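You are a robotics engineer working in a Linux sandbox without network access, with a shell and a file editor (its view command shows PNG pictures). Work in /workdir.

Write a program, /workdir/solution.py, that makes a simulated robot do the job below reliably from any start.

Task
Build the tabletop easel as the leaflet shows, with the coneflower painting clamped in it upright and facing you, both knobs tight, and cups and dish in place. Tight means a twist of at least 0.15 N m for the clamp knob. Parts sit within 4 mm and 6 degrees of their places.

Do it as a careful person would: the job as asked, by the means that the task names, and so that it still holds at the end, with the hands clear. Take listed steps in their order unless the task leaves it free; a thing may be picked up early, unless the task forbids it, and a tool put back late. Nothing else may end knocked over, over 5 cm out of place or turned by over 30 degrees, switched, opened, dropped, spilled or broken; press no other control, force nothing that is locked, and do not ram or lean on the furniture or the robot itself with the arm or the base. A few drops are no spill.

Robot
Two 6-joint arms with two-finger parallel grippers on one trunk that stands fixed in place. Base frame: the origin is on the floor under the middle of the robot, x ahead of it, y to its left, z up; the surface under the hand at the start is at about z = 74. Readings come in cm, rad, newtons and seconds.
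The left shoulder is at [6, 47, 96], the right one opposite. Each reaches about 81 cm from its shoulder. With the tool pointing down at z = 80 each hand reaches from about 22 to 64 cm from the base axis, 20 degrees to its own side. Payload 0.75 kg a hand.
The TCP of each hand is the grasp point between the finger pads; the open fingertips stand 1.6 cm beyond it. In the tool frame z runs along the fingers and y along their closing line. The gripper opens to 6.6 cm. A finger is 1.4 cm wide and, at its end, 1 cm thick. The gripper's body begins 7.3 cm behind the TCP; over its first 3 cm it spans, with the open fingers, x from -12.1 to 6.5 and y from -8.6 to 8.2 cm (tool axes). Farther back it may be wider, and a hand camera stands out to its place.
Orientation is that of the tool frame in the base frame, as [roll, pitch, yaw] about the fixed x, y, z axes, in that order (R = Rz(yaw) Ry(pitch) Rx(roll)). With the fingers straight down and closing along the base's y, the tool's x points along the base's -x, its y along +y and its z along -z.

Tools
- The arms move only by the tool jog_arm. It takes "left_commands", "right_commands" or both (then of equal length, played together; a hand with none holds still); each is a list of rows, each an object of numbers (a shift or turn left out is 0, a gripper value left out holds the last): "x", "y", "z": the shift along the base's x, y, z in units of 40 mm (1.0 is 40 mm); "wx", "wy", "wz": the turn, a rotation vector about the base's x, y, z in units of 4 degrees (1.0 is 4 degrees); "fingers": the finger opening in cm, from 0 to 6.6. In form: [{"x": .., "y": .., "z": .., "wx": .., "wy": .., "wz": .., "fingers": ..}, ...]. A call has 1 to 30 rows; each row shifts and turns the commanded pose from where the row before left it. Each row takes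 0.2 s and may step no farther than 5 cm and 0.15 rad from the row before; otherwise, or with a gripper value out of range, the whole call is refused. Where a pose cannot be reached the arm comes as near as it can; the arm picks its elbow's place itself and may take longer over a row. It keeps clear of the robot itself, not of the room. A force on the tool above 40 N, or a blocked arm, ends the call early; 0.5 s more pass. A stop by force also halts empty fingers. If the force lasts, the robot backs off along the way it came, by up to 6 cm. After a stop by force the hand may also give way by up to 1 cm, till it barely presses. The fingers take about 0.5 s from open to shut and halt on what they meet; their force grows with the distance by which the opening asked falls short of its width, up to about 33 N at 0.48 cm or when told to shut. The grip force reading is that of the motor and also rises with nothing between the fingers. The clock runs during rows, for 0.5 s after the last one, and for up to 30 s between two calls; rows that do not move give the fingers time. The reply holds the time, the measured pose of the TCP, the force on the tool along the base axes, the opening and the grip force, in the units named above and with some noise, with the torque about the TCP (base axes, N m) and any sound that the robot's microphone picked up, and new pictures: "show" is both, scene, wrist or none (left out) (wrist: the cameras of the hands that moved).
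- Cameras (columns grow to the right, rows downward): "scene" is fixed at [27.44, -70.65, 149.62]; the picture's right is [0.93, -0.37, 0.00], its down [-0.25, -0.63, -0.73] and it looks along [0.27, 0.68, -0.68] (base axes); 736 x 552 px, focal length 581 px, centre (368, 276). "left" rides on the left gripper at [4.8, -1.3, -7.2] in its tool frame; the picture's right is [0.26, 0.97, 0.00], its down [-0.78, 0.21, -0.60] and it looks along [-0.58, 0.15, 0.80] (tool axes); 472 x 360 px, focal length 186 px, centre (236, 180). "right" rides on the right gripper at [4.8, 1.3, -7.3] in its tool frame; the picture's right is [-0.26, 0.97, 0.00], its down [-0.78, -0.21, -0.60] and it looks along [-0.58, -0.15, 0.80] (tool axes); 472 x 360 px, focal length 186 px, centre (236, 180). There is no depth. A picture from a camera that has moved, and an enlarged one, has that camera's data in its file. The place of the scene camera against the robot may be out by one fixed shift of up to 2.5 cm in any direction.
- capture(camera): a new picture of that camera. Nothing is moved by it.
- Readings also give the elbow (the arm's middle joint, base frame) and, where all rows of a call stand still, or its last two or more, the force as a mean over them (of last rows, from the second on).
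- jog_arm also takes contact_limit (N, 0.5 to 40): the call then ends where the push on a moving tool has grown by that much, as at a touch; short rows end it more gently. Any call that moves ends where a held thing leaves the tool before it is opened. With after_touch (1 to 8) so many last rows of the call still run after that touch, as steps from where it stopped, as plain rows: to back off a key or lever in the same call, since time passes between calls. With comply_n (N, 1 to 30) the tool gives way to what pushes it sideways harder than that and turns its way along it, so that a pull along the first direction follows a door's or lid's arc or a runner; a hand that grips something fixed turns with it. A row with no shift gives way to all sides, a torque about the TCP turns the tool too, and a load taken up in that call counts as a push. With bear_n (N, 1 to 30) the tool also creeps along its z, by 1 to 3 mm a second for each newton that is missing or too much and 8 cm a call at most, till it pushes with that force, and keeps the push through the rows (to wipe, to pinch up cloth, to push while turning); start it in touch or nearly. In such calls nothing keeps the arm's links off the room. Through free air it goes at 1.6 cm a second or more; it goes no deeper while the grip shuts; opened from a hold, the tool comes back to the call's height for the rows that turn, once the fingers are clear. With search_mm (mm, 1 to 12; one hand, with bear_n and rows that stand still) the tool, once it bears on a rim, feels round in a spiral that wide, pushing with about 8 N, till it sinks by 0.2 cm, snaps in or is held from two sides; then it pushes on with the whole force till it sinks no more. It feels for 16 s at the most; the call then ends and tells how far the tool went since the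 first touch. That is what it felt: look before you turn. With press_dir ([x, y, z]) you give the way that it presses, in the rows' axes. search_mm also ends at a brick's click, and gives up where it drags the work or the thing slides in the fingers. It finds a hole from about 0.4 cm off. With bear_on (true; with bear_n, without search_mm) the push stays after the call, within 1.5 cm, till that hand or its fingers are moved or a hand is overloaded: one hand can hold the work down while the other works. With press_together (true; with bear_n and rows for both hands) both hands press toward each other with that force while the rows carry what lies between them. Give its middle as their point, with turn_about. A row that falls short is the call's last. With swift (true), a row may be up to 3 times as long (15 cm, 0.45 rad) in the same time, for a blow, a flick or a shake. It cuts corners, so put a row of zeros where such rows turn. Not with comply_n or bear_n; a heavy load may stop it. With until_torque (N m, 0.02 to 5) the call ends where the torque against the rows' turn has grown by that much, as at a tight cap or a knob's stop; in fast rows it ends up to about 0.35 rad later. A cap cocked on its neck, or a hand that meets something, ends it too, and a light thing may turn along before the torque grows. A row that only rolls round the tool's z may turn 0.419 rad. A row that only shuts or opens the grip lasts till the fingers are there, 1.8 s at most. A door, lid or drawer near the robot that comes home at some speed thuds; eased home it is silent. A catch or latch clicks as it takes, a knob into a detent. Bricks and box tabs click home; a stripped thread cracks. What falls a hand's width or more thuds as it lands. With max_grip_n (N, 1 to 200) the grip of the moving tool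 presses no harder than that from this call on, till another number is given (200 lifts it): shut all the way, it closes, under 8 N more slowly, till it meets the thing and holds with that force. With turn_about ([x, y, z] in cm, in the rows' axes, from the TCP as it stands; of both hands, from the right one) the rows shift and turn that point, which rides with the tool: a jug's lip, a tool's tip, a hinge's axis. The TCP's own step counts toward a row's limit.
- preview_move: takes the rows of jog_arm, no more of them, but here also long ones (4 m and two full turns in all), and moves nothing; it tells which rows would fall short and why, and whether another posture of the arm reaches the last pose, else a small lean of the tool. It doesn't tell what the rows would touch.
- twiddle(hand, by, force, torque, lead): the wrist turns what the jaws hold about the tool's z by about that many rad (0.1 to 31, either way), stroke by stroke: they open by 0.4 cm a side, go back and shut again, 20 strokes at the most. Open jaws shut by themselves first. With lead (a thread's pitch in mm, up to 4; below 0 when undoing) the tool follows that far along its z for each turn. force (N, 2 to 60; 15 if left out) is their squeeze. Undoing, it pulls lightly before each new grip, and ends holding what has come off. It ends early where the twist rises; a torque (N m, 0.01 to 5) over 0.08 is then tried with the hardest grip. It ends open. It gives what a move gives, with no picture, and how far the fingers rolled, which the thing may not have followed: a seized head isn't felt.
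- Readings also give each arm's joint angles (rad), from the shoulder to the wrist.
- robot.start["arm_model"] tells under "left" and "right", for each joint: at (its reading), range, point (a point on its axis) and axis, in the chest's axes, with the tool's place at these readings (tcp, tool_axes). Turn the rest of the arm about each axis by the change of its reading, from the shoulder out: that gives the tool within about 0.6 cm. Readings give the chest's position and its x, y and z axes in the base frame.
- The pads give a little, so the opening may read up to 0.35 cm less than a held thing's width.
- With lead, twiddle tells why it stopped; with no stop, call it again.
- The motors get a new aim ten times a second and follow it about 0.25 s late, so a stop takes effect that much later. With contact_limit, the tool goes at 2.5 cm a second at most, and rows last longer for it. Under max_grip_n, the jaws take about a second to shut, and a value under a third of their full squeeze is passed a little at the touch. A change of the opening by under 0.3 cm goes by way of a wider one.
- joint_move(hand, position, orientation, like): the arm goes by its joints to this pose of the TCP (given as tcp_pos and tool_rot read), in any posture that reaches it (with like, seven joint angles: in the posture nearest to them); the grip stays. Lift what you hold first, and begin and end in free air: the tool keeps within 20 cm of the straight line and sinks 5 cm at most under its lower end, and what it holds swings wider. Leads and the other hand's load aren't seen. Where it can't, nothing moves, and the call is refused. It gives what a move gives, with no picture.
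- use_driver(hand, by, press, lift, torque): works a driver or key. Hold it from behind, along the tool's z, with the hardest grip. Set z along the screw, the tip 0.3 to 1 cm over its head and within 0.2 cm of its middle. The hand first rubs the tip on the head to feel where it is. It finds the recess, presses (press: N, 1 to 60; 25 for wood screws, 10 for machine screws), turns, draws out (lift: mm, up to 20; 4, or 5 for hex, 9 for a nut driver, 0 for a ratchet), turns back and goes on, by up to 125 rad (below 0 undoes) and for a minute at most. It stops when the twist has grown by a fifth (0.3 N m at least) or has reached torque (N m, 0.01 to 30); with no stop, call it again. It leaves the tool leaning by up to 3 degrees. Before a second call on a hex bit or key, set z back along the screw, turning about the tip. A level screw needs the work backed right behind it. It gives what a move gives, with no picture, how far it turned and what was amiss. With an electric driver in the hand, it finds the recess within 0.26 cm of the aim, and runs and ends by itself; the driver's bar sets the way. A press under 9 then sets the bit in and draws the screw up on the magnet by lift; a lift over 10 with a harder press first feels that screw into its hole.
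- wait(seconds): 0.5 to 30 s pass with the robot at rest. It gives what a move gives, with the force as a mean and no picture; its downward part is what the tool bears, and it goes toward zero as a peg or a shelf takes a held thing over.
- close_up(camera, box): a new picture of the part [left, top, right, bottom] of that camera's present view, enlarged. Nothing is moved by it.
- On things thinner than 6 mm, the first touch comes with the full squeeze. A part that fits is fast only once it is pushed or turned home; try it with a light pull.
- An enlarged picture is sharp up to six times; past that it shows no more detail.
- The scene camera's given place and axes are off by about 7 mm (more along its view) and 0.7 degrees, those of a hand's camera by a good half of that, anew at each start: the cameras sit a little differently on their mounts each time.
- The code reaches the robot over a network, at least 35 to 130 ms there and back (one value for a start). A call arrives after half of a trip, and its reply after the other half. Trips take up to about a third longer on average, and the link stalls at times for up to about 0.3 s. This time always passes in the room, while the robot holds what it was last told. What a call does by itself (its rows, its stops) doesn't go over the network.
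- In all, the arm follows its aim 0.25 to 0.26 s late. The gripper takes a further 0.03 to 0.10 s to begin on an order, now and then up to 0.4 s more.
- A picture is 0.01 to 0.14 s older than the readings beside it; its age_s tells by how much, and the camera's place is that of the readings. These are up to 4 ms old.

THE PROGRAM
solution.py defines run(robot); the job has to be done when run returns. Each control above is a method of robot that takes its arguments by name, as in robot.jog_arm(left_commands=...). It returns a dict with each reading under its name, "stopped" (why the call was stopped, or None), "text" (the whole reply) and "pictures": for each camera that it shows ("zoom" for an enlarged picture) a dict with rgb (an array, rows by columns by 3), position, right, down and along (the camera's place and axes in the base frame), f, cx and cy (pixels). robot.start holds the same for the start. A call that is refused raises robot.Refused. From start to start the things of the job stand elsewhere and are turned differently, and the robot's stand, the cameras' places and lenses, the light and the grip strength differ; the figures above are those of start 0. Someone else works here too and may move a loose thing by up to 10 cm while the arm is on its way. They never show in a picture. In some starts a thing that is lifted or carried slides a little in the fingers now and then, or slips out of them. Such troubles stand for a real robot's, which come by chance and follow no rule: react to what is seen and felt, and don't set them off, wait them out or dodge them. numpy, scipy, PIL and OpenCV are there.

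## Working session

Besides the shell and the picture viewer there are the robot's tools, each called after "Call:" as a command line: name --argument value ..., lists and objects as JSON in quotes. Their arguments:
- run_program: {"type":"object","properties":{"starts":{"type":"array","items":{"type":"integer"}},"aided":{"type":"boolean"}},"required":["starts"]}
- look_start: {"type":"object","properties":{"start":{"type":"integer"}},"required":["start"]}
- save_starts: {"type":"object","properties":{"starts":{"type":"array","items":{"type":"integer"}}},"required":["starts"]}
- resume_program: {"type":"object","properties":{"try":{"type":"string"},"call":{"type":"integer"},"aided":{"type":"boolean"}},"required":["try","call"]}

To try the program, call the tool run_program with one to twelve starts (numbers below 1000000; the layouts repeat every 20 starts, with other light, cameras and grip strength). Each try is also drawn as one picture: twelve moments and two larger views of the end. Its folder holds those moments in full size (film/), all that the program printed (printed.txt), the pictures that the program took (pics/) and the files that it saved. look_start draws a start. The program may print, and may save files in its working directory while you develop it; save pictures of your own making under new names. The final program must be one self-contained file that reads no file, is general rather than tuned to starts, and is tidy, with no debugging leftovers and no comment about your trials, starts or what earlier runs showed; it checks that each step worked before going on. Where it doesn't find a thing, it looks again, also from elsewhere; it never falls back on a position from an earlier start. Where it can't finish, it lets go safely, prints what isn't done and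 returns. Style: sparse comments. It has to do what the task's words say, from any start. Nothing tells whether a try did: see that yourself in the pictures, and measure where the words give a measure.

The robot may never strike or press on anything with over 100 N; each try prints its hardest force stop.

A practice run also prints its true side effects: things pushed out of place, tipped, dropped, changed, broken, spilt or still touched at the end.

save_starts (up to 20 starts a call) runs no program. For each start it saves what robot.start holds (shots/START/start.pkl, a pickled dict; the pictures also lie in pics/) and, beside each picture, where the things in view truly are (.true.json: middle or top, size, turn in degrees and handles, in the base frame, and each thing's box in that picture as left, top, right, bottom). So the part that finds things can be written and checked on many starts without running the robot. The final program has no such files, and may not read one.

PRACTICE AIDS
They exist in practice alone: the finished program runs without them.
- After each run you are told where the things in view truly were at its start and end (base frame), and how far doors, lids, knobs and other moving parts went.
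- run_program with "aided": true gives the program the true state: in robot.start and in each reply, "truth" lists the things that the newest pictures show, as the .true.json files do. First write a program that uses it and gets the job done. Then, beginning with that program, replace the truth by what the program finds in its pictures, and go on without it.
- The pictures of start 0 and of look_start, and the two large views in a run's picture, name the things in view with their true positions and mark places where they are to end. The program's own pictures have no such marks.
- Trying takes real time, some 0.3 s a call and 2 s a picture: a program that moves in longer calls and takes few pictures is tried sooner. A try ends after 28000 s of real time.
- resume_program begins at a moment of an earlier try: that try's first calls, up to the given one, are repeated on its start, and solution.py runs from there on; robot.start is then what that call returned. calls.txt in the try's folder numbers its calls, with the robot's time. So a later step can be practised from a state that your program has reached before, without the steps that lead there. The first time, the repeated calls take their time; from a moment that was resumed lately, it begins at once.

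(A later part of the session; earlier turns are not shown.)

```bash
cd /workdir; cat src/a_geom.py src/b_parts.py src/c_vision.py
```

```text
"""Builds the tabletop easel. Lengths are in cm, poses are 4 x 4 matrices in a world tied to the board."""
import contextlib
import functools
import heapq
import itertools

import cv2
import numpy as np
from numpy.linalg import inv, norm
from scipy.sparse.csgraph import dijkstra
from scipy.spatial import ConvexHull
from scipy.spatial.transform import Rotation

X, Y, Z = np.eye(3)
EYE = np.eye(4)
DEG = np.pi / 180
RANDOM = np.random.default_rng(0)
cv2.setNumThreads(1)


class Mishap(Exception):
    """A step did not work out and has to be tried again."""


class Stuck(Exception):
    """The job cannot be finished."""


# ---------------------------------------------------------------- geometry

def first(row):
    return row[0]


def unit(v):
    return np.asarray(v, float) / (norm(v, axis=-1, keepdims=True) + 1e-12)


def skew(v):
    return np.cross(np.eye(3), np.asarray(v, float)[..., None, :])


def rot(vec):
    angle = norm(vec, axis=-1)[..., None, None]
    k = skew(vec) / (angle + 1e-12)
    return np.eye(3) + np.sin(angle) * k + (1 - np.cos(angle)) * k @ k


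def rotvec(R):
    return Rotation.from_matrix(R[:3, :3]).as_rotvec()


def pose(p=(0, 0, 0), R=np.eye(3)):
    T = np.zeros(np.broadcast_shapes(np.shape(p)[:-1], R.shape[:-2]) + (4, 4))
    T[..., :3, :3], T[..., :3, 3], T[..., 3, 3] = R, p, 1
    return T


def shift(x=0.0, y=0.0, z=0.0):
    return pose(np.stack(np.broadcast_arrays(x, y, z), -1))


def turn(axis, degrees, about=np.zeros(3)):
    R = rot(unit(axis) * np.asarray(degrees)[..., None] * DEG)
    return pose(about - R @ np.asarray(about, float), R)


def facing(z, y):
    """The rotation with this z axis and its y axis as near as can be to y."""
    z = unit(z)
    x = unit(np.cross(y, z))
    return np.stack(np.broadcast_arrays(x, np.cross(z, x), z), -1)


def nudge(six):
    return pose(six[..., :3], rot(six[..., 3:]))


def offset(T):
    return np.r_[T[:3, 3], rotvec(T)]


def apply(T, points):
    points = np.asarray(points, float)
    return points @ T[..., :3, :3].swapaxes(-1, -2) + (T[..., None, :3, 3] if points.ndim > 1 else T[..., :3, 3])


def adjoint(T):
    A = np.zeros((6, 6))
    A[:3, :3] = A[3:, 3:] = T[:3, :3]
    A[:3, 3:] = skew(T[:3, 3]) @ T[:3, :3]
    return A


def apart(A, B):
    """Distance and angle in degrees between two poses."""
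    cosine = (np.sum(A[..., :3, :3] * B[..., :3, :3], (-1, -2)) - 1) / 2
    return norm(A[..., :3, 3] - B[..., :3, 3], axis=-1), np.arccos(np.clip(cosine, -1, 1)) / DEG


def between(a, b):
    return np.arccos(np.clip(np.sum(unit(a) * unit(b), -1), -1, 1)) / DEG


def blend(A, B, t):
    return A @ nudge(offset(inv(A) @ B) * np.asarray(t)[..., None])


def swing(a, b):
    """The smallest rotation that takes direction a to direction b."""
    return rot(unit(np.cross(a, b) + 1e-9 * np.cross(a, (0.6, 0.8, 0.1))) * between(a, b)[..., None] * DEG)


def heading(T):
    return np.arctan2(T[1, 0] - T[0, 1], T[0, 0] + T[1, 1]) / DEG


def box(xs, ys, zs):
    return np.array(list(itertools.product(xs, ys, zs)), float)


def prism(outline, zs):
    return np.array([(x, y, z) for x, y in outline for z in zs], float)


def lathe(profile, x=0.0, y=0.0, sides=24):
    angles = np.arange(sides) * 2 * np.pi / sides
    grow = 2 / (1 + np.cos(np.pi / sides))
    return np.array([(x + grow * r * np.cos(a), y + grow * r * np.sin(a), z) for r, z in profile for a in angles])


def octagon(hx, hy, cut):
    return [(sx * x, sy * y) for sx in (-1, 1) for sy in (-1, 1) for x, y in ((hx, hy - cut), (hx - cut, hy))]


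class Convex:
    def __init__(self, corners):
        hull = ConvexHull(corners)
        self.corners = corners[hull.vertices]
        planes = hull.equations[np.unique(hull.equations.round(5) + 0.0, axis=0, return_index=True)[1]]
        self.n, self.d = planes[:, :3], planes[:, 3]
        self.centre, self.half = (corners.min(0) + corners.max(0)) / 2, np.ptp(corners, axis=0) / 2
        self.radius = norm(corners - self.centre, axis=1).max()
        self.round = self.half[0] if len(planes) > 12 and np.isclose(*self.half[:2]) else 0.0
        edges = {}
        for i, (face, others) in enumerate(zip(hull.simplices, hull.neighbors)):
            for k, j in enumerate(others):
                n1, n2 = hull.equations[i, :3], hull.equations[j, :3]
                if n1 @ n2 < 0.9999:
                    edges[tuple(sorted(np.delete(face, k)))] = n1, n2
        self.edges = [(corners[a], corners[b], *edges[a, b]) for a, b in sorted(edges)]

    def depth(self, points):
        """Negative inside; outside, no more than the true distance."""
        return (points @ self.n.T + self.d).max(-1)

    def distance(self, points):
        """From the box or the cylinder that holds this solid."""
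        out = np.abs(points - self.centre) - self.half + (self.round, self.round, 0)
        flat = np.hypot(*np.maximum(out[:, :2], 0).T) + np.minimum(out[:, :2].max(1), 0) - self.round
        return np.hypot(np.maximum(flat, 0), np.maximum(out[:, 2], 0)) + np.minimum(np.maximum(flat, out[:, 2]), 0)

    def span(self, eye, rays):
        """Where the rays eye + t * ray enter and leave."""
        rate = rays @ self.n.T
        t = -(self.n @ eye + self.d) / np.where(np.abs(rate) < 1e-9, 1e-9, rate)
        return np.where(rate <= -1e-9, t, -np.inf).max(1), np.where(rate > -1e-9, t, np.inf).min(1)

    def balls(self):
        """Rows of centre and radius that fill the solid, and its corners."""
        r = self.half.min()
        grid = box(*(np.linspace(r - h, h - r, int(np.ceil(2 * (h - r) / max(1.5 * r, 1.3))) + 1) for h in self.half))
        corners = box(*[(-1, 1)] * 3) * (self.half - np.array((0.3, 0.3, 0)) * self.round)
        return np.vstack([np.c_[grid + self.centre, np.full(len(grid), r)], np.c_[corners + self.centre, np.zeros(8)]])


class Shape:
    """Convex solids less convex holes, with points along the edges that a camera may see."""

    def __init__(self, solids, holes=(), step=0.15, blur=0.02, keep=None, rough=False):
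        self.blur, self.rough = blur, rough
        self.solids, self.holes = [Convex(c) for c in solids], [Convex(c) for c in holes]
        self.corners = np.vstack([s.corners for s in self.solids])
        self.centre = (self.corners.min(0) + self.corners.max(0)) / 2
        self.radius = norm(self.corners - self.centre, axis=1).max()
        if step:
            self.trace_edges(step, keep)

    def trace_edges(self, step, keep):
        rows = []
        for piece in self.solids + self.holes:
            for a, b, n1, n2 in piece.edges:
                soft = n1 @ n2 > 0.6
                if not (soft and piece in self.holes):
                    count = int(norm(b - a) / step + 0.437) or 1
                    points = a + np.outer((np.arange(count) + 0.5) / count, b - a)
                    rows.append(np.c_[points, np.tile(np.r_[unit(b - a), n1, n2, soft], (count, 1))])
        rows = np.vstack(rows)
        P, along, n1 = rows[:, :3], rows[:, 3:6], rows[:, 6:9]
        ring = np.arange(12) * np.pi / 6 + 0.13
        filled = np.mean([self.inside(P + 0.02 * (np.cos(a) * n1 + np.sin(a) * np.cross(along, n1))) for a in ring], 0)
        rows = rows[np.where(rows[:, 12] > 0, filled < 0.55, np.abs(filled - 0.5) > 0.1) & (filled > 0) & (filled < 1)]
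        rows = rows[keep(rows[:, :3])] if keep else rows
        self.P, self.along, self.n1, self.n2 = np.split(rows[:, :12], 4, axis=1)
        self.soft = rows[:, 12] > 0

    def balls(self):
        return np.vstack([s.balls() for s in self.solids])

    def inside(self, points):
        hit = np.any([s.depth(points) < 0 for s in self.solids], 0)
        for hole in self.holes:
            hit &= hole.depth(points) > 0
        return hit

    def hides(self, eye, points):
        """Which points lie behind this shape as seen from eye (all in the shape's frame)."""
        rays = points - eye
        length = norm(rays, axis=1)
        rays = rays / length[:, None]
        hidden = np.zeros(len(points), bool)
        for solid in self.solids:
            to = solid.centre - eye
            near = np.flatnonzero(~hidden & (to @ to - (rays @ to) ** 2 < solid.radius ** 2))
            if len(near):
                t0, t1 = solid.span(eye, rays[near])
                t0, t1 = np.maximum(t0, 0.3), np.minimum(t1, length[near] - 0.01)
                near, t0, t1 = near[t1 > t0], t0[t1 > t0], t1[t1 > t0]
                through = t1 - t0
                for hole in self.holes if len(near) else ():
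                    h0, h1 = hole.span(eye, rays[near])
                    through -= np.maximum(np.minimum(h1, t1) - np.maximum(h0, t0), 0)
                hidden[near] = through > 0.02
        return hidden


class Body:
    """A frame that may carry a shape and ride on a parent."""

    def __init__(self, name, shape=None, local=EYE, parent=None):
        self.name, self.shape, self.local, self.parent = name, shape, local, parent

    @property
    def T(self):
        return self.local if self.parent is None else self.parent.T @ self.local

    @property
    def centre(self):
        return apply(self.T, self.shape.centre)

    def chain(self):
        return [self] + (self.parent.chain() if self.parent else [])

    def basis(self):
        """The twists, in its own axes, of its uncertain coordinates."""
        return np.eye(6)

    def move(self, step):
        self.local = self.local @ nudge(step)


def clearance(centres, radii, bodies, cap=3.0):
    """For each set of balls, how near it comes to the bodies."""
    flat, radii = centres.reshape(-1, 3), np.broadcast_to(radii, centres.shape[:-1]).ravel()
    gaps = np.full(len(flat), cap)
    if len(flat):
        low, high = (flat - radii[:, None] - cap).T.copy(), (flat + radii[:, None] + cap).T.copy()
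        lowest, highest = low.min(1), high.max(1)
        for body in bodies:
            T = body.T
            corners = apply(T, body.shape.corners)
            a, b = corners.min(0), corners.max(0)
            if np.all(a < highest) and np.all(b > lowest):
                near = np.flatnonzero((low[2] < b[2]) & (high[1] > a[1]) & (low[1] < b[1]) & (high[0] > a[0])
                                      & (low[0] < b[0]) & (high[2] > a[2]))
                local = (flat[near] - T[:3, 3]) @ T[:3, :3]
                for solid in body.shape.solids if len(near) else ():
                    gaps[near] = np.minimum(gaps[near], solid.distance(local) - radii[near])
    return gaps.reshape(centres.shape[:-1]).min(-1)


def hidden(eye, points, bodies):
    covered, rays = np.zeros(len(points), bool), unit(points - eye)
    for body in bodies:
        T = body.T
        to = apply(T, body.shape.centre) - eye
        near = np.flatnonzero(~covered & (to @ to - np.maximum(rays @ to, 0) ** 2 < body.shape.radius ** 2))
        if len(near):
            covered[near] = body.shape.hides((eye - T[:3, 3]) @ T[:3, :3], (points[near] - T[:3, 3]) @ T[:3, :3])
    return covered


# ---------------------------------------------------------------- what is known how well

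def spread(cm, degrees):
    """A pose covariance from one or three figures each for shift and turn."""
    return np.diag(np.r_[np.broadcast_to(cm, 3), np.broadcast_to(degrees, 3) * DEG] ** 2)


class Belief:
    """The joint covariance of all uncertain bodies: the arms' errors, the cameras' mounts and the parts."""

    def __init__(self):
        self.slots, self.P = {}, np.zeros((0, 0))

    def forget(self, body, cov, frame=None):
        if body not in self.slots:
            self.slots[body] = slice(len(self.P), len(self.P) + len(cov))
            self.P = np.pad(self.P, (0, len(cov)))
        self.P[self.slots[body]] = self.P[:, self.slots[body]] = 0
        self.loosen(body, cov, frame)

    def loosen(self, body, cov, frame=None):
        """Adds cov, given in the body's own axes or in those of a frame."""
        if frame is not None:
            to_body = adjoint(inv(body.T) @ frame)
            cov = to_body @ cov @ to_body.T
        self.P[self.slots[body], self.slots[body]] += cov

    def rates(self, body, other, frame):
        """How the body moves against the other, as a twist in frame, with each coordinate."""
        rates, back = np.zeros((6, len(self.P))), inv(frame)
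        mine, theirs = body.chain(), other.chain() if other else []
        for link in set(mine) ^ set(theirs):
            if link in self.slots:
                rates[:, self.slots[link]] = (1 if link in mine else -1) * adjoint(back @ link.T) @ link.basis()
        return rates

    def attach(self, body, parent):
        """Lets the body ride on another parent from now on."""
        change = np.eye(len(self.P))
        change[self.slots[body]] = self.rates(body, parent, body.T)
        self.P = change @ self.P @ change.T
        body.local, body.parent = (body.T if parent is None else inv(parent.T) @ body.T), parent

    def reframe(self, body, T):
        """Takes another frame in the body, at T in the present one."""
        change = np.eye(len(self.P))
        change[self.slots[body], self.slots[body]] = adjoint(inv(T))
        self.P, body.local = change @ self.P @ change.T, body.local @ T

    def move(self, step):
        for body, slot in self.slots.items():
            if step[slot].any():
                body.move(step[slot])

    def save(self):
        return self.P.copy(), [(body, dict(vars(body))) for body in self.slots]

    def restore(self, saved):
        self.P = saved[0].copy()
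        for body, state in saved[1]:
            vars(body).update(state)


# ---------------------------------------------------------------- the kit and the gripper
# Each part has x towards the easel's back, y to its left and z up, as it sits in the finished easel.

TABLE_Z, BOARD_Z = 74.0, 75.1
PLATE, SPAN, LEAN = 1.75, 5.5, 12.0
SOCKET, SHAFT, SHOULDER, STUD, PEG_HOLE = 3.8, 23.3, 23.55, 25.4, 6.5
FRAME = shift(2.159, 0, 2.093) @ turn(Y, LEAN)
SIDES = (1, -1)


def socket_block(y):
    top = apply(FRAME, box((-1.49, 1.49), (y - 1.785, y + 1.785), (SOCKET,)))
    return np.vstack([top, top - np.outer(top[:, 2] - PLATE, FRAME[:3, 2] / FRAME[2, 2])])


def bar(xs, zs, half=8.8):
    return box(xs, (-half, half), zs)


def slots():
    return [box((-0.77, 0.77), (s * SPAN - 1.07, s * SPAN + 1.07), (0, 1.6)) for s in SIDES]


RESTS = ([box((-9.5, -2.5), (y - 0.39, y + 0.39), (0, 1.4)) for y in (28.72, 36.72)]
         + [box((x - 0.39, x + 0.39), (13.4, 21.4), (0, 0.8)) for x in (-10, 5)]
         + [box((-3.9, -1.72), (y - 0.39, y + 0.39), (0, 1.2)) for y in (-16, -31)]
         + [box((11.7, 13.5), (s * 3.5 - 0.9, s * 3.5 + 0.9), (0, 2.2)) for s in SIDES])
UPRIGHT = ([np.vstack([bar((-0.69, 0.69), (0, SHAFT), 0.99), bar((-0.48, 0.48), (SHOULDER,), 0.78)]),
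            lathe([(0.285, SHOULDER), (0.285, STUD)], sides=12)],
           [apply(shift(z=PEG_HOLE) @ turn(Y, 90), lathe([(0.33, -0.7), (0.33, 0.7)], sides=16))])
MARKS = Shape(*UPRIGHT, step=0.05, keep=lambda P: (np.abs(P[:, 1]) < 0.4) & (P[:, 2] > 1) & (np.abs(P[:, 2] - SHOULDER) > 0.3))
< truncated lines 387-404 >
....3), (1.95, 3.6)])], blur=0.05),
    'dish': Shape([np.vstack([prism(octagon(2.2, 3.3, 0.3), (0.15, 1.62)), prism(octagon(2.07, 3.17, 0.26), (0, 1.75))])],
                  [box((-1.9, 1.9), (-3, 3), (0.3, 1.75))], blur=0.07,
                  keep=lambda P: (np.abs(P[:, :2]) > (2, 3.1)).any(1) ^ (P[:, 2] > 1.74)),
}


def tip_shape(side):
    """The edges of a finger that the hand's own camera sees."""
    wedge = np.vstack([box((-0.21, 0.815), (0.02, 0.08), (1.56,)), box((-2.51, 2.07), (0.636, 3.13), (-5,))])
    window = np.vstack([box((0.173,), (0.188, 0.932), (-0.265,)), box((-1.5, 1.136), (0.633, 3.133), (-5,))])

    def telling(P):
        inner = side * P[:, 1] < 0.04 + 0.094 * (1.56 - P[:, 2])
        near = P[:, 0] > 0.77 + 0.191 * (1.56 - P[:, 2])
        return (P[:, 2] > np.where(P[:, 0] < 0.17, -4.6, np.where(inner, -3.2, -2))) & (inner | near)

    return Shape([wedge * (1, side, 1)], [window * (1, side, 1)], step=0.08, keep=telling)


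def finger_section(back):
    return box((-max(0.7, 0.25 + 0.36 * back), 0.7 + 0.22 * back + 0.9 * (back > 6)),
               (0.08 * min(back, 6.5) * (back > 2), np.clip(0.1 + 0.47 * back, 1, 3.2)), (1.6 - back,))


def gripper_shape(side):
    return Shape([box((-2.3, 2.3), (-7.75, 7.75), (-10, -7.7)), box((-2, 2), (-8.3, 8.3), (-10.3, -9)),
                  box((-3.1, 3.1), (-3.9, 3.9), (-17, -7.8)), box((-12.1, -3), (-2.3, 2.3), (-14, -7.6)),
                  box((3, 6.5), (-2.7 * side, 0.1 * side), (-10, -7.4)), box((-2.7, 2.7), (-2.7, 2.7), (-23, -17))], step=None)


PAD = np.array((0, 0, 1.0))
CUTS = (0, 0.9, 1.9, 2.9, 4, 5.6, 7.2)
TIPS = {s: tip_shape(s) for s in SIDES}
FINGERS = {s: Shape([np.vstack([finger_section(a), finger_section(b)]) * (1, s, 1) for a, b in zip(CUTS, CUTS[1:])], step=None)
           for s in SIDES}
FINGER_BALLS = np.array([(*corner, 0) for back in CUTS for corner in finger_section(back)]
                        + [(*finger_section(b).mean(0), 0.2 * b) for b in (1.1, 2, 3.2, 4.7, 6.4)])
WRIST_BALLS = np.array([(0, 0, -20, 4.6)])
FOREARM_BALLS = np.array([(x, 0, 0, 4.8) for x in range(2, 30, 5)])
UPPER_ARM = Shape([box((-3, 7), (-4, 4), (0, 33))], step=None)
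FOREARM = Shape([box((-3, 17), (-4.3, 4.3), (-3, 3)), box((17, 32), (-3.4, 3.4), (-2.8, 2.8))], step=None)
MOUNTS = {1: nudge(np.array((4.8, -1.3, -7.33, -0.5445, -0.4177, 1.2643))),
          -1: nudge(np.array((4.8, 1.3, -7.33, -0.4497, -0.5806, 1.759)))}
TRUNK = Shape([box((-30, 18), (-62, 62), (0, 84.5)), box((-30, -4), (-32, 32), (84, 160))], step=None)
TABLE = Shape([box((-20.7, 46), (-70, 70), (-9, TABLE_Z - BOARD_Z))], step=None)
ROOM = Shape([box((-60, 46), (72, 90), (-9, 90)), box((26, 46), (-70, 70), (44, 90))], step=None)


# ---------------------------------------------------------------- fitting shapes to pictures

SLACK = spread(0.015, 0.1)


def stated_pose(picture):
    u, _, vt = np.linalg.svd(np.array([picture['right'], picture['down'], picture['along']], float).T)
    return pose(picture['position'], u @ vt)


class View:
    """A picture, the body that its camera rides on and the bodies of the robot that may be in the way."""

    def __init__(self, picture, camera, screens=()):
        self.camera, self.source, self.screens, self.f = camera, camera, list(screens), picture['f']
        self.c = np.array([picture['cx'], picture['cy']]) - 0.5
        self.rgb = np.asarray(picture['rgb'], np.float32)
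        self.size = np.array(self.rgb.shape[1::-1])
        self.tones, self.maps = {}, {}

    def tone(self, stride=1):
        if stride not in self.tones:
            self.tones[stride] = cv2.GaussianBlur(16 * np.sqrt(self.rgb + 4), (0, 0), 0.6 * stride)
        return self.tones[stride]

    def freeze(self):
        """Keeps the picture usable after the arms have moved."""
        self.camera = Body('camera', local=self.camera.T)
        self.screens = [Body(b.name, b.shape, b.T) for b in self.screens]
        return self

    def pixels(self, local):
        return self.f * local[..., :2] / np.maximum(local[..., 2:], 0.1) + self.c

    def project(self, points):
        return self.pixels(apply(inv(self.camera.T), points))

    def within(self, uv, margin=2):
        return np.all((uv > margin) & (uv < self.size - 1 - margin), -1)

    def rays(self, uv):
        flat = (np.asarray(uv, float) - self.c) / self.f
        return np.concatenate([flat, np.ones_like(flat[..., :1])], -1) @ self.camera.T[:3, :3].T

    def on_level(self, uv, z):
        eye, rays = self.camera.T[:3, 3], self.rays(uv)
        return eye + rays * (z - eye[2]) / np.minimum(rays[..., 2:], -1e-3)

    def sample(self, image, uv):
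        flat = np.asarray(uv, np.float32).reshape(-1, 2)
        padded = np.vstack([flat, np.zeros((1024 - len(flat) % 1024, 2), np.float32)]).reshape(-1, 1024, 2)
        values = cv2.remap(image, padded, None, cv2.INTER_LINEAR, borderMode=cv2.BORDER_REPLICATE)
        return values.reshape(-1, *image.shape[2:])[:len(flat)].reshape(*uv.shape[:-1], *image.shape[2:])

    def crossings(self, uv, normal, reach, stride):
        """Offsets, in strides, and strengths of the picture's edges along each normal."""
        steps, normal = np.arange(-reach - 2, reach + 3), normal * stride
        lines = uv[:, None] + steps[:, None] * normal[:, None]
        side = (normal[:, ::-1] * (1, -1))[:, None]
        strips = self.sample(self.tone(stride), np.array([lines + k * side for k in (-2, -1, 0, 1, 2)]))
        mean = strips.mean(0)
        slope = norm(mean[:, 2:] - mean[:, :-2], axis=-1) / 2
        askew = norm(strips[3, :, 1:-1] - strips[1, :, 1:-1], axis=-1) / 2
        a, b, c = slope[:, :-2], slope[:, 1:-1], slope[:, 2:]
        peak = (b > a) & (b >= c) & (askew[:, 1:-1] < 0.5 * b + 1.5) & self.within(lines[:, 2:-2], 1)
        strength = np.where(peak, b ** 2 / (b ** 2 + 5.0 ** 2) * (1 + 0.1 * np.log1p(b)) / 1.4, 0)
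        where = steps[2:-2] + 0.5 * (a - c) / np.minimum(a - 2 * b + c, -1e-6) * peak
        best = np.argsort(-strength, axis=1)[:, :3 + reach // 3]
        return np.take_along_axis(where, best, 1), np.take_along_axis(strength, best, 1)

    def edge_maps(self, level):
        """For each of eight directions, the edges with that normal, in a picture shrunk 2 ** level times."""
        if level not in self.maps:
            if level:
                layers = [cv2.resize(m, None, fx=0.5, fy=0.5, interpolation=cv2.INTER_AREA) for m in self.edge_maps(level - 1)[0]]
            else:
                dx, dy = (cv2.Sobel(self.tone(), -1, *d) / 8 for d in ((1, 0), (0, 1)))
                xx, xy, yy = (cv2.GaussianBlur(cv2.transform(a * b, np.ones((1, 3))), (0, 0), 0.8)
                              for a, b in ((dx, dx), (dx, dy), (dy, dy)))
                power = np.hypot(xx - yy, 2 * xy) + np.float32(1e-6)
                cos, sin, strength = (xx - yy) / power, 2 * xy / power, power / (power + 16)
                layers = [0.5 + float(np.cos(a) / 2) * cos + float(np.sin(a) / 2) * sin for a in np.arange(8) * np.pi / 4]
                layers = [(255 * strength * (m * m * m) ** 2).astype(np.uint8) for m in layers]
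            cross = cv2.getStructuringElement(cv2.MORPH_CROSS, (3, 3))
            layers = np.array([cv2.dilate(m, cross) for m in layers])
            soft = np.array([cv2.GaussianBlur(m, (0, 0), 0.8) for m in layers], np.int16)
            self.maps[level] = layers, soft - (soft.sum(0) // 13).astype(np.int16)
        return self.maps[level]

    def edge_score(self, uv, normal, level):
        maps = self.edge_maps(level)[1]
        bins = np.rint(np.arctan2(normal[..., 1], normal[..., 0]) * 8 / np.pi).astype(int) % 8
        at = ((uv + 0.5) / 2 ** level).astype(int)
        u, v = np.clip(at[..., 0], 0, maps.shape[2] - 1), np.clip(at[..., 1], 0, maps.shape[1] - 1)
        return maps[bins, v, u] * ((u == at[..., 0]) & (v == at[..., 1])) / 255


class Outline:
    """The edge points of a body that a view shows."""

    def __init__(self, view, body, blockers, gap=5, most=260):
        self.view, self.body = view, body
        shape, T = body.shape, inv(view.camera.T) @ body.T
        sight = shape.P - inv(T)[:3, 3]
        local = apply(T, shape.P)
        rim = np.sum(sight * shape.n1, 1) * np.sum(sight * shape.n2, 1) < 0
        self.index = np.flatnonzero((local[:, 2] > 1) & view.within(view.pixels(local)) & (rim | ~shape.soft))
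        if len(self.index):
            self.update()
            gap = max(gap, 0.012 * view.f * shape.radius / np.median(self.depth))
            cells = np.c_[self.uv // gap, np.arctan2(*self.normal.T) % np.pi // 0.8, self.depth // 1.5].astype(int)
            index = self.index[np.unique(cells @ (1, 1000, 10 ** 6, 10 ** 7), return_index=True)[1]]
            others = [b for b in blockers if b is not body]
            index = index[~hidden(view.camera.T[:3, 3], apply(body.T, shape.P[index]), view.screens + [body] + others)]
            self.index = RANDOM.permutation(index)[:most]
        self.update()
        blur = shape.blur * view.f / self.depth
        self.stride = int(np.clip(np.median(blur), 1, 4)) if len(blur) and shape.rough else 1
        self.blur = blur / self.stride

    def update(self):
        """Pixels, normals, and how the pixels move with a twist about the body's centre."""
        shape, view = self.body.shape, self.view
        T, P = inv(view.camera.T) @ self.body.T, shape.P[self.index]
        local = apply(T, P)
        self.uv, self.depth = view.pixels(local), local[:, 2]
        by_point = (T[:2, :3] - (local[:, :2] / local[:, 2:])[:, :, None] * T[2, :3]) * (view.f / self.depth)[:, None, None]
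        self.normal = unit(np.einsum('nij,nj->ni', by_point, shape.along[self.index])[:, ::-1] * (1, -1))
        self.rates = np.concatenate([by_point, np.cross((P - shape.centre)[:, None], by_point)], 2)

    def links(self, belief):
        return belief.rates(self.body, self.view.camera, self.body.T @ pose(self.body.shape.centre))


def fit(belief, views, bodies, blockers, least=0.45):
    """Moves all that is uncertain until the bodies' edges lie on those in the pictures, or else leaves it be.
    Returns the share of edge points that match, and their number."""
    def outlines():
        found = [Outline(v, b, blockers) for v in views for b in bodies]
        return [o for o in found if len(o.index) > 3]

    saved, sets, results = belief.save(), outlines(), []
    if not sets:
        return 0.0, 0
    leap, leaps, wander = coarse_step(belief, sets)
    for drift in (leap, 0 * leap) if leaps > 1.5 else (leap,):
        belief.move(drift)
        fitted = sets
        for reach in (7, 4, 2) if wander > 1.5 else (4, 2):
            fitted = (outlines() or fitted) if wander > 4 and reach != 4 and drift.any() else fitted
            step, share, P = fine_step(belief, fitted, drift, reach)
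            belief.move(step)
            drift = drift + step
        belief.P = (P + P.T) / 2
        odds = drift @ np.linalg.solve(saved[0] + 1e-10 * np.eye(len(P)), drift)
        results.append((share - 0.003 * odds, share, sum(len(o.index) for o in fitted), belief.save()))
        belief.restore(saved)
    _, share, count, best = max(results, key=first)
    if share >= least:
        belief.restore(best)
    return share, count


def fine_step(belief, sets, drift, reach):
    """The step that best lays the edge points on the edges within reach pixels; the share that match; the covariance."""
    for o in sets:
        o.update()
    P, B = belief.P, np.array([o.links(belief) for o in sets])
    owner = np.concatenate([np.full(len(o.index), k) for k, o in enumerate(sets)])
    starts = np.flatnonzero(np.diff(owner, prepend=-1))
    J = np.vstack([np.einsum('ni,nij->nj', o.normal, o.rates) / o.stride for o in sets])
    where, strength = map(np.vstack, zip(*(o.view.crossings(o.uv, o.normal, reach, o.stride) for o in sets)))
    noise = np.concatenate([1 + o.blur ** 2 for o in sets])
    used = np.flatnonzero(np.abs(B).max((0, 1)) > 0)
    B, twist = B[:, :, used], np.zeros((len(sets), 6))
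    for width in np.geomspace(reach / 2, max(reach / 4, 0.6), 6):
        error = where - np.sum(J * twist[owner], 1, keepdims=True)
        pull = strength * np.exp(-0.5 * (error / width) ** 2)
        aim = (pull * where).sum(1) / (pull.sum(1) + 1e-9)
        weighted = J * (pull.sum(1) / (pull.sum(1) + 0.15) / (noise + width ** 2) / 2)[:, None]
        own = np.add.reduceat(weighted[:, :, None] * J[:, None], starts)
        ease = inv(np.eye(6) + own @ SLACK)
        own, pulls = ease @ own, ease @ np.add.reduceat(weighted * aim[:, None], starts)[..., None]
        info = (B.swapaxes(1, 2) @ own @ B).sum(0)
        gain = P[:, used] @ inv(np.eye(len(used)) + info @ P[np.ix_(used, used)])
        step = gain @ ((B.swapaxes(1, 2) @ pulls).sum(0)[:, 0] + info @ drift[used]) - drift
        twist = B @ step[used]
        twist = twist + (pulls - own @ twist[..., None])[..., 0] @ SLACK
    share = np.mean((np.minimum(strength * 2, 1) * np.exp(-0.5 * error ** 2 / noise[:, None])).max(1))
    return step, share, P - gain @ info @ P[used]


def matches(views, body, blockers):
    """For each edge point of the body that the views show, how well the picture bears it out."""
    found = [np.zeros(0)]
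    for o in (Outline(view, body, blockers, 2.5, 900) for view in views):
        if len(o.index):
            where, strength = o.view.crossings(o.uv, o.normal, 2, o.stride)
            found.append((np.minimum(strength * 1.6, 1) * np.exp(-0.5 * where ** 2 / (0.6 + o.blur[:, None] ** 2))).max(1))
    return np.concatenate(found)


def coarse_step(belief, sets):
    """A random search for the likely step that best lays the edges on the pictures' own.
    Also returns by how many pixels it moves them, and by how many they might have been off."""
    root = np.linalg.cholesky(belief.P + 1e-10 * np.eye(len(belief.P)))
    thin = max(sum(len(o.index) for o in sets) // 300, 1)
    rates = [o.rates[::thin] @ (o.links(belief) @ root) for o in sets]
    flat = np.concatenate(rates).reshape(-1, len(root))
    _, spans, ways = np.linalg.svd(flat.T @ flat / len(flat), hermitian=True)
    wander, ways = np.sqrt(spans.sum()), ways[spans > 0.4]
    rates, best = [(r @ ways.T).astype(np.float32) for r in rates], np.zeros((1, len(ways)))
    for scale in (1.3, 0.8, 0.45, 0.25, 0.12, 0.06):
        if wander * scale < 2 or not len(ways):
            break
        level = int(np.clip(np.log2(wander * scale / 3), 0, 3))
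        tries = np.vstack([best, best[RANDOM.integers(len(best), size=500)] + scale * RANDOM.normal(size=(500, len(ways)))])
        score = sum(o.view.edge_score(o.uv[::thin] + np.tensordot(tries, r, (1, 2)), o.normal[::thin], level).sum(1)
                    for o, r in zip(sets, rates)) * 2 / len(flat)
        best = tries[np.argsort(0.002 * np.sum(tries ** 2, 1) - score)[:10]]
    return root @ ways.T @ best[0], np.sqrt(2 * np.mean((flat @ ways.T @ best[0]) ** 2)), wander
```

```bash
cd /workdir; cat src/e_arm.py
```

```text
# ---------------------------------------------------------------- the arms

AXES = (Z, Y, Y, X, Y, X)
LINKS = (EYE, EYE, shift(5.955, 0, 30) @ turn(Y, -90), shift(30), EYE, EYE)
FLANGE = shift(19.97) @ turn(Y, 90)
PLAY = np.array([1.5, 12.5, 6.5, 2.5, 3.5, 2.0]) * 1e-3
GIVE = np.array([0, 2.6, 2.0, 9.0, 8.0, 0]) * 1e-3
WANDER = np.array([0.9, 0.9, 1.0, 1.5, 1.5, 1.2]) * 1e-3
PACE = np.array([3.0, 3.0, 2.5, 1.0, 1.2, 0.8])
FOLDS = ((-1.0, 2.15, 0, 1.3, 0), (-1.1, 2.5, 0, 0.5, 0), (-0.45, 0.9, 0, 0.6, 0))
OPEN = 6.6


def spin(axis, angles):
    i, j = (np.argmax(axis) + 1) % 3, (np.argmax(axis) + 2) % 3
    T = np.tile(EYE, np.shape(angles) + (1, 1))
    T[..., i, i] = T[..., j, j] = np.cos(angles)
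    T[..., j, i], T[..., i, j] = np.sin(angles), -np.sin(angles)
    return T


def joint_frames(q):
    """The frames of the six joints and of the tool, from the shoulder."""
    frames = [EYE]
    for j in range(6):
        frames.append(frames[-1] @ LINKS[j] @ spin(AXES[j], q[..., j]))
    return frames[1:] + [frames[-1] @ FLANGE]


def joint_angles(T):
    """Both wrist postures that put the tool at T, from the shoulder; NaN where it is out of reach."""
    wrist, upper = T[..., :3, 3] - 19.97 * T[..., :3, 2], np.hypot(5.955, 30)
    cosine = (np.sum(wrist ** 2, -1) - upper ** 2 - 900) / (60 * upper)
    bend = np.arccos(np.where(np.abs(cosine) < 1, cosine, np.nan))
    yaw, kink = np.arctan2(wrist[..., 1], wrist[..., 0]), np.arctan2(5.955, 30)
    lift = (np.arctan2(norm(wrist[..., :2], axis=-1), wrist[..., 2]) - kink
            - np.arctan2(30 * np.sin(bend), upper + 30 * cosine))
    M = (spin(Z, yaw) @ spin(Y, lift + bend + kink - np.pi / 2)).swapaxes(-1, -2) @ T @ spin(Y, -np.pi / 2)
    pitch = np.arccos(np.clip(M[..., 0, 0], -1, 1))
    return np.stack([np.stack([yaw, lift, bend + kink, np.arctan2(s * M[..., 1, 0], -s * M[..., 2, 0]), s * pitch,
                               np.arctan2(s * M[..., 0, 1], s * M[..., 0, 2])], -1) for s in (1, -1)], -2)


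def leeway(q):
    """How far the joints are from their limits."""
    bracket = np.maximum(-np.cos(q[..., 5]) * np.sign(q[..., 4]), 0)
    return np.nan_to_num(np.min([2.2 - np.abs(q[..., 0]), 1.24 - np.abs(q[..., 1]), q[..., 2] - 0.36, 2.75 - q[..., 2],
                                 3.0 - np.abs(q[..., 3]), 3.0 - np.abs(q[..., 5]), q[..., 4] + 1.8,
                                 2.1 - 0.45 * bracket - np.abs(q[..., 4])], 0), nan=-1)


def sag(q):
    """By how much each joint comes to rest short of its aim under the arm's weight."""
    frames = joint_frames(q)
    weights = ((1, apply(frames[1], (2, 0, 20)), 0.078), (2, apply(frames[2], (13, 0, 0)), 0.074),
               (5, apply(frames[6], (-1, 0, -11)), 0.088))
    moments = [sum(w * np.cross(p - frames[j][..., :3, 3], Z) for link, p, w in weights if link >= j) for j in range(6)]
    return GIVE * np.stack([np.sum(moments[j] * (frames[j][..., :3, :3] @ AXES[j]), -1) for j in range(6)], -1)


def joint_twists(frames):
    back = inv(frames[6])
    return np.array([adjoint(back @ f)[:, 3:] @ axis for f, axis in zip(frames, AXES)]).T


def as_rows(aims):
    T = joint_frames(np.array(aims))[6]
    steps = [np.r_[(b - a)[:3, 3] / 4, rotvec(b @ inv(a)) / DEG / 4] for a, b in zip(T, T[1:])]
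    shares = [int(max(norm(step[:3]) / 1.2, norm(step[3:]) / 2.1)) + 1 for step in steps]
    return [dict(zip(('x', 'y', 'z', 'wx', 'wy', 'wz'), map(float, step / n))) for step, n in zip(steps, shares) for _ in range(n)]


class Hand(Body):
    """The tool's frame: the joints' readings with a fixed and a wandering error for each."""

    def __init__(self, name, shape, shoulder):
        super().__init__(name, shape, parent=shoulder)
        self.q, self.trim = np.zeros(6), np.zeros(12)

    @property
    def error(self):
        return self.trim[:6] + self.trim[6:]

    def basis(self):
        return self.twists

    def move(self, step):
        self.trim = self.trim + step
        self.frames = joint_frames(self.q + self.error)
        self.local, self.twists = self.frames[6], np.tile(joint_twists(self.frames), 2)


class Arm:
    def __init__(self, robot, belief, side, trunk):
        self.robot, self.belief, self.side, self.name = robot, belief, side, 'left' if side > 0 else 'right'
        self.signs = np.array([-side, 1, 1, -side, 1, -side])
        self.root = shift(6, 47 * side, 96)
        self.shoulder = Body('shoulder', local=self.root, parent=trunk)
        self.hand = Hand(self.name + ' hand', gripper_shape(side), self.shoulder)
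        self.camera = Body(self.name + ' camera', local=MOUNTS[side], parent=self.hand)
        self.tips = [Body('finger', TIPS[s], parent=self.hand) for s in SIDES]
        self.fingers = [Body('finger', FINGERS[s], parent=self.hand) for s in SIDES]
        self.links = [Body('link', shape, parent=self.shoulder) for shape in (UPPER_ARM, FOREARM)]
        self.body_balls = np.vstack([self.hand.shape.balls() + (0, 0, 0, 0.5), WRIST_BALLS])
        belief.forget(self.shoulder, spread(0.3, 0.3))
        belief.forget(self.hand, np.diag(np.r_[np.array([0.7, 0.7, 0.7, 2.5, 2.5, 2.5]) * DEG, WANDER] ** 2))
        belief.forget(self.camera, spread(0.3, 0.45))
        self.read(robot.start)
        self.held, self.home, self.target, self.aim = None, np.array((0, *FOLDS[0])), None, self.q + sag(self.q)

    @property
    def q(self):
        return self.hand.q

    @property
    def T(self):
        return self.hand.T

    @property
    def origin(self):
        """Where the next path begins: while the arm presses on something, where it is trying to get to."""
        return self.q if self.target is None else self.target

    @property
    def bodies(self):
        return [self.hand] + self.fingers + self.links

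    def bodies_at(self, q, gap=OPEN):
        frames = [self.shoulder.T @ f for f in joint_frames(q + self.hand.error)]
        poses = [frames[6]] + [frames[6] @ shift(y=s * gap / 2) for s in SIDES] + frames[1:3]
        return [Body(body.name, body.shape, T) for body, T in zip(self.bodies, poses)]

    def read(self, reply):
        q = np.delete(reply[self.name + '_joint angles'], 2) * self.signs
        tool = pose(reply[self.name + '_tcp_pos'], Rotation.from_euler('xyz', reply[self.name + '_tool_rot']).as_matrix())
        frames, weight = joint_frames(q), np.array([0.07, 0.07, 0.07, 1, 1, 1])
        J = joint_twists(frames) * weight[:, None]
        q = q + np.linalg.solve(J.T @ J + np.eye(6), J.T @ (weight * offset(inv(self.root @ frames[6]) @ tool)))
        self.gap, self.force = reply[self.name + '_finger_gap'], np.array(reply[self.name + '_force'])
        self.torque, self.time = np.array(reply[self.name + '_wrist_torque']), reply['time_s']
        kept = np.r_[np.ones(6), np.full(6, np.exp(-norm(q - self.q) / 0.15))]
        slot, P = self.belief.slots[self.hand], self.belief.P
        P[slot] *= kept[:, None]
        P[:, slot] *= kept
        P[slot, slot] += np.diag((1 - kept ** 2) * np.r_[WANDER, WANDER] ** 2)
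        self.hand.q = q
        self.hand.move((kept - 1) * self.hand.trim)
        for s, tip, finger in zip(SIDES, self.tips, self.fingers):
            tip.local = finger.local = shift(y=s * self.gap / 2)
        self.links[0].local, self.links[1].local = self.hand.frames[1:3]

    def fk(self, q):
        return self.shoulder.T @ joint_frames(q + self.hand.error)[6]

    def ik(self, T):
        return joint_angles(inv(self.shoulder.T) @ T) - self.hand.error

    def hand_balls(self, gap):
        """Balls round the hand, in the tool's frame."""
        gap = np.asarray(gap, float)[..., None, None]
        fingers = [FINGER_BALLS * (1, s, 1, 1) + gap * (0, s / 2, 0, 0) for s in SIDES]
        return np.concatenate(fingers + [self.body_balls + 0 * gap], -2)

    def room(self, q, gap, bodies, load=None):
        """How near the arm comes to the bodies at each q; load is a held part's balls in the tool's frame."""
        frames = [self.shoulder.T @ f for f in joint_frames(q + self.hand.error)]
        groups = [(frames[6], self.hand_balls(gap)), (frames[2], FOREARM_BALLS)] + ([] if load is None else [(frames[6], load)])
        centres = np.concatenate([apply(T, balls[..., :3]) for T, balls in groups], -2)
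        radii = np.concatenate([np.broadcast_to(balls[..., 3], T.shape[:-2] + balls.shape[-2:-1]) for T, balls in groups], -1)
        elbow = clearance(apply(frames[1], 30 * Z)[..., None, :], 5.5, [body for body in bodies if body.shape is ROOM])
        return np.minimum(clearance(centres, radii, bodies), elbow)

    def load(self):
        if self.held:
            balls = self.held.shape.balls()
            return np.c_[apply(self.held.local, balls[:, :3]), balls[:, 3]]

    def reach(self, tracks, gap, bodies, least=0.0):
        """For tracks of hand poses (N, W, 4, 4): the cost of each, infinite where it won't do, and its joint angles."""
        q = self.ik(tracks)
        spare = np.minimum(leeway(q), np.abs(q[..., 4]) - 0.12).min(1)
        jump = np.abs(np.diff(q, axis=1, prepend=q[:, :1])).max((1, 3))
        cost = np.where((spare > 0.03) & (jump < 1.0), 0.12 / np.maximum(spare, 0.03) + jump + 1.5 * (q[:, 0, :, 4] < 0)
                        + 0.1 * np.abs(q[:, 0, :, 3]) ** 2 + 0.03 * np.abs(q[:, 0, :, 5]) ** 2, np.inf)
        q, cost = q[np.arange(len(q)), :, cost.argmin(1)], cost.min(1)
        gap, room = np.broadcast_to(gap, cost.shape), np.full(len(cost), 3.0)
        for w in range(q.shape[1]):
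            ok = np.isfinite(cost) & (room > least)
            room[ok] = np.minimum(room[ok], self.room(q[ok, w], gap[ok], bodies))
        return np.where(room > least, cost + 0.25 / (np.maximum(room - least, 0) + 0.15), np.inf), q

    def route(self, goal, bodies):
        """A path to the joint angles goal that keeps clear of the bodies, by a lazily checked road map."""
        load, ends = self.load(), np.array([self.q, goal])
        near = np.minimum(self.room(ends, self.gap, bodies, load) - 0.1, 1.5)
        up = self.held.local[:3, 2] if self.held and self.held.name in ('cup', 'dish') else None
        level = 0 if up is None else min((self.fk(ends)[:, 2, :3] @ up).min() - 0.05, 0.8)
        bent = 0.1 if ends[:, 4].min() > 0.1 else -np.inf

        def free(q):
            away = norm((q[:, None] - ends) * PACE, axis=-1)
            ok = (leeway(q) > min(0, leeway(ends).min() - 0.01)) & (q[:, 4] > bent)
            ok &= up is None or self.fk(q)[:, 2, :3] @ up > level
            ok[ok] = self.room(q[ok], self.gap, bodies, load) > np.minimum((near + 1.5 * away).min(1), 1.5)[ok]
            return ok

        def passable(a, b):
            q = np.linspace(a, b, int(norm((b - a) * PACE) / 0.08) + 2)
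            return free(q[::5]).all() and free(q).all()

        if passable(*ends):
            return [goal]
        for noise in (0.25, 0.5, 0.9, 0.35, 0.7, 1.2):
            T = self.fk(ends)[:, None]
            lifted = self.ik(np.concatenate([shift(z=np.array([4, 9, 16])) @ T, T @ shift(z=np.array([-4, -9, -14]))], 1))
            mixed = ends[0] + np.clip(RANDOM.uniform(-0.2, 1.2, (500, 1)), 0, 1) * (ends[1] - ends[0])
            mixed += RANDOM.normal(size=(500, 6)) * noise * (0.6, 0.7, 0.7, 1, 1, 1) - (0, 0.8 * noise, 0, 0, 0, 0)
            nodes = np.vstack([lifted.reshape(-1, 6), mixed[:160 if up is None else 500]])
            nodes = np.vstack([ends, nodes[free(nodes)][:140]])
            lengths = norm((nodes[:, None] - nodes) * PACE, axis=-1)
            lengths, checked = lengths + 0.25 * lengths ** 1.5 + 0.6, set()
            lengths[0, 1] = lengths[1, 0] = 0
            for _ in range(150):
                before, path = dijkstra(lengths, indices=0, return_predecessors=True)[1], [1]
                while path[0] > 0:
                    path.insert(0, before[path[0]])
                if path[0] < 0:
                    break
                for a, b in zip(path, path[1:]):
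                    if (a, b) not in checked and not passable(nodes[a], nodes[b]):
                        lengths[a, b] = lengths[b, a] = 0
                        break
                    checked.add((a, b))
                else:
                    return list(nodes[path[1:]])
        raise Mishap('no clear way for the %s arm' % self.name)

    def line(self, poses, whole=True):
        """Joint angles along straight lines of the hand through these poses, or as far as the arm can follow them."""
        path = [self.origin]
        for T in np.reshape(poses, (-1, 4, 4)):
            here = self.fk(path[-1])
            count = int(max(apart(here, T)[0], apart(here, T)[1] / 4)) + 1
            for q in self.ik(blend(here, T, np.arange(1, count + 1) / count)):
                q = q[np.argmin(np.nan_to_num(norm(q - path[-1], axis=1), nan=9))]
                if leeway(q) < -0.05 or np.abs(q - path[-1]).max() > 0.6:
                    if whole:
                        raise Mishap('the %s arm cannot follow a line' % self.name)
                    return path
                path.append(q)
        return path[1:]

    def aims(self, path, step):
        """Aims for the joints, row by row, that lead them along the path by their sag and friction."""
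        knots = np.array([self.origin] + list(path))
        fine = np.vstack([np.linspace(a, b, int(np.abs(b - a).max() / 0.02) + 1, endpoint=False)
                          for a, b in zip(knots, knots[1:])] + [knots[-1]])
        T = joint_frames(fine)[6]
        cm, degrees = apart(T[1:], T[:-1])
        run = np.r_[0, np.cumsum(np.max([cm, degrees / 2.2, np.abs(np.diff(fine, axis=0)).max(1) * 20], 0) + 1e-6)]
        ramp = np.minimum(np.arange(1, 600) * 0.34, 1) * step
        count = next(n for n in range(1, 600) if np.minimum(ramp[:n], ramp[n - 1::-1]).sum() >= run[-1])
        marks = np.r_[0, 0, np.cumsum(np.minimum(ramp[:count], ramp[count - 1::-1]))]
        q = np.stack([np.interp(marks * run[-1] / marks[-1], run, column) for column in fine.T], 1)
        lead = self.aim - sag(self.origin) - self.origin
        excess = lead - np.clip(lead, -PLAY, PLAY)
        leads = [lead - excess + np.clip(0.35 * excess, -0.002, 0.002)]
        for moving in np.diff(q[1:], axis=0)[np.r_[0, 0:count]]:
            leads.append(np.where(np.abs(moving) > 1e-5, np.sign(moving) * PLAY, np.clip(leads[-1], -PLAY, PLAY)))
        return q + sag(q) + leads

    def send(self, rows, **options):
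        reply = self.robot.jog_arm(**{self.name + '_commands': rows}, **options)
        for arm in self.pair:
            arm.read(reply)
        if reply['stopped']:
            self.aim, self.target = self.q, None
            raise Mishap(reply['stopped'])
        return reply

    def drive(self, aims, fingers=None, target=None, **limits):
        """Plays the aims, of which the first is the present one."""
        rows, self.aim, self.target = as_rows(aims) + [{}], aims[-1], target
        if fingers is not None:
            rows[0]['fingers'] = float(np.clip(fingers, 0, OPEN))
        for part in np.array_split(rows, (len(rows) + 29) // 30):
            self.send(list(part), **limits)

    def follow(self, path, step=3.2, fingers=None, pressing=False, **limits):
        self.drive(self.aims(path, step), fingers, path[-1] if pressing else None, **limits)

    def settle(self, T, within=0.08, point=np.zeros(3), free=np.zeros(3), tries=6):
        """Brings a point of the tool to its place for the pose T, any error along the direction free counting less."""
        for _ in range(tries):
            error = apply(self.T, point) - apply(T, point)
            if norm(error - 0.7 * free * (free @ error)) < within and apart(self.T, T)[1] < 8 * within:
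                break
            q = self.line(T)[-1]
            aims = self.aims([np.where(np.abs(q - self.q) * PACE > 0.0012, q, self.q)], 1.5)
            # The controller passes over small changes of aim; a brief roll makes it take up the last one.
            self.drive(np.vstack([aims[:-1], aims[-1] - np.copysign((0, 0, 0, 0, 0, 0.02), aims[-1] - self.q), aims[-1]]))

    def slide(self, poses, step=1.5, **options):
        self.follow(self.line(poses), step, **options)

    def touch_down(self, T):
        """Sets the fingertips down on what is under them at T, and leaves them bearing on it."""
        self.settle(shift(z=0.5) @ T, 0.15, PAD)
        self.slide(shift(z=-0.3) @ T, 0.7, pressing=True)
        log('   touch down',(self.T - T)[:3,3],self.force) #DEV

    def draw_back(self, cm=5.0, first_step=EYE):
        """Draws the hand back along its fingers, after a first step in the world's axes."""
        self.target = None
        self.follow(self.line(first_step @ self.T @ shift(z=np.array((0, -cm))), False), 1.5)

    def twist(self, T):
        """The torque on the tool about the z axis of T, in N m."""
        return (self.torque + np.cross((self.T - T)[:3, 3] / 100, self.force)) @ T[:3, 2]

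    def grip(self, gap, force=None):
        self.send([{'fingers': float(np.clip(gap, 0, OPEN))}], **({'max_grip_n': force} if force else {}))
```

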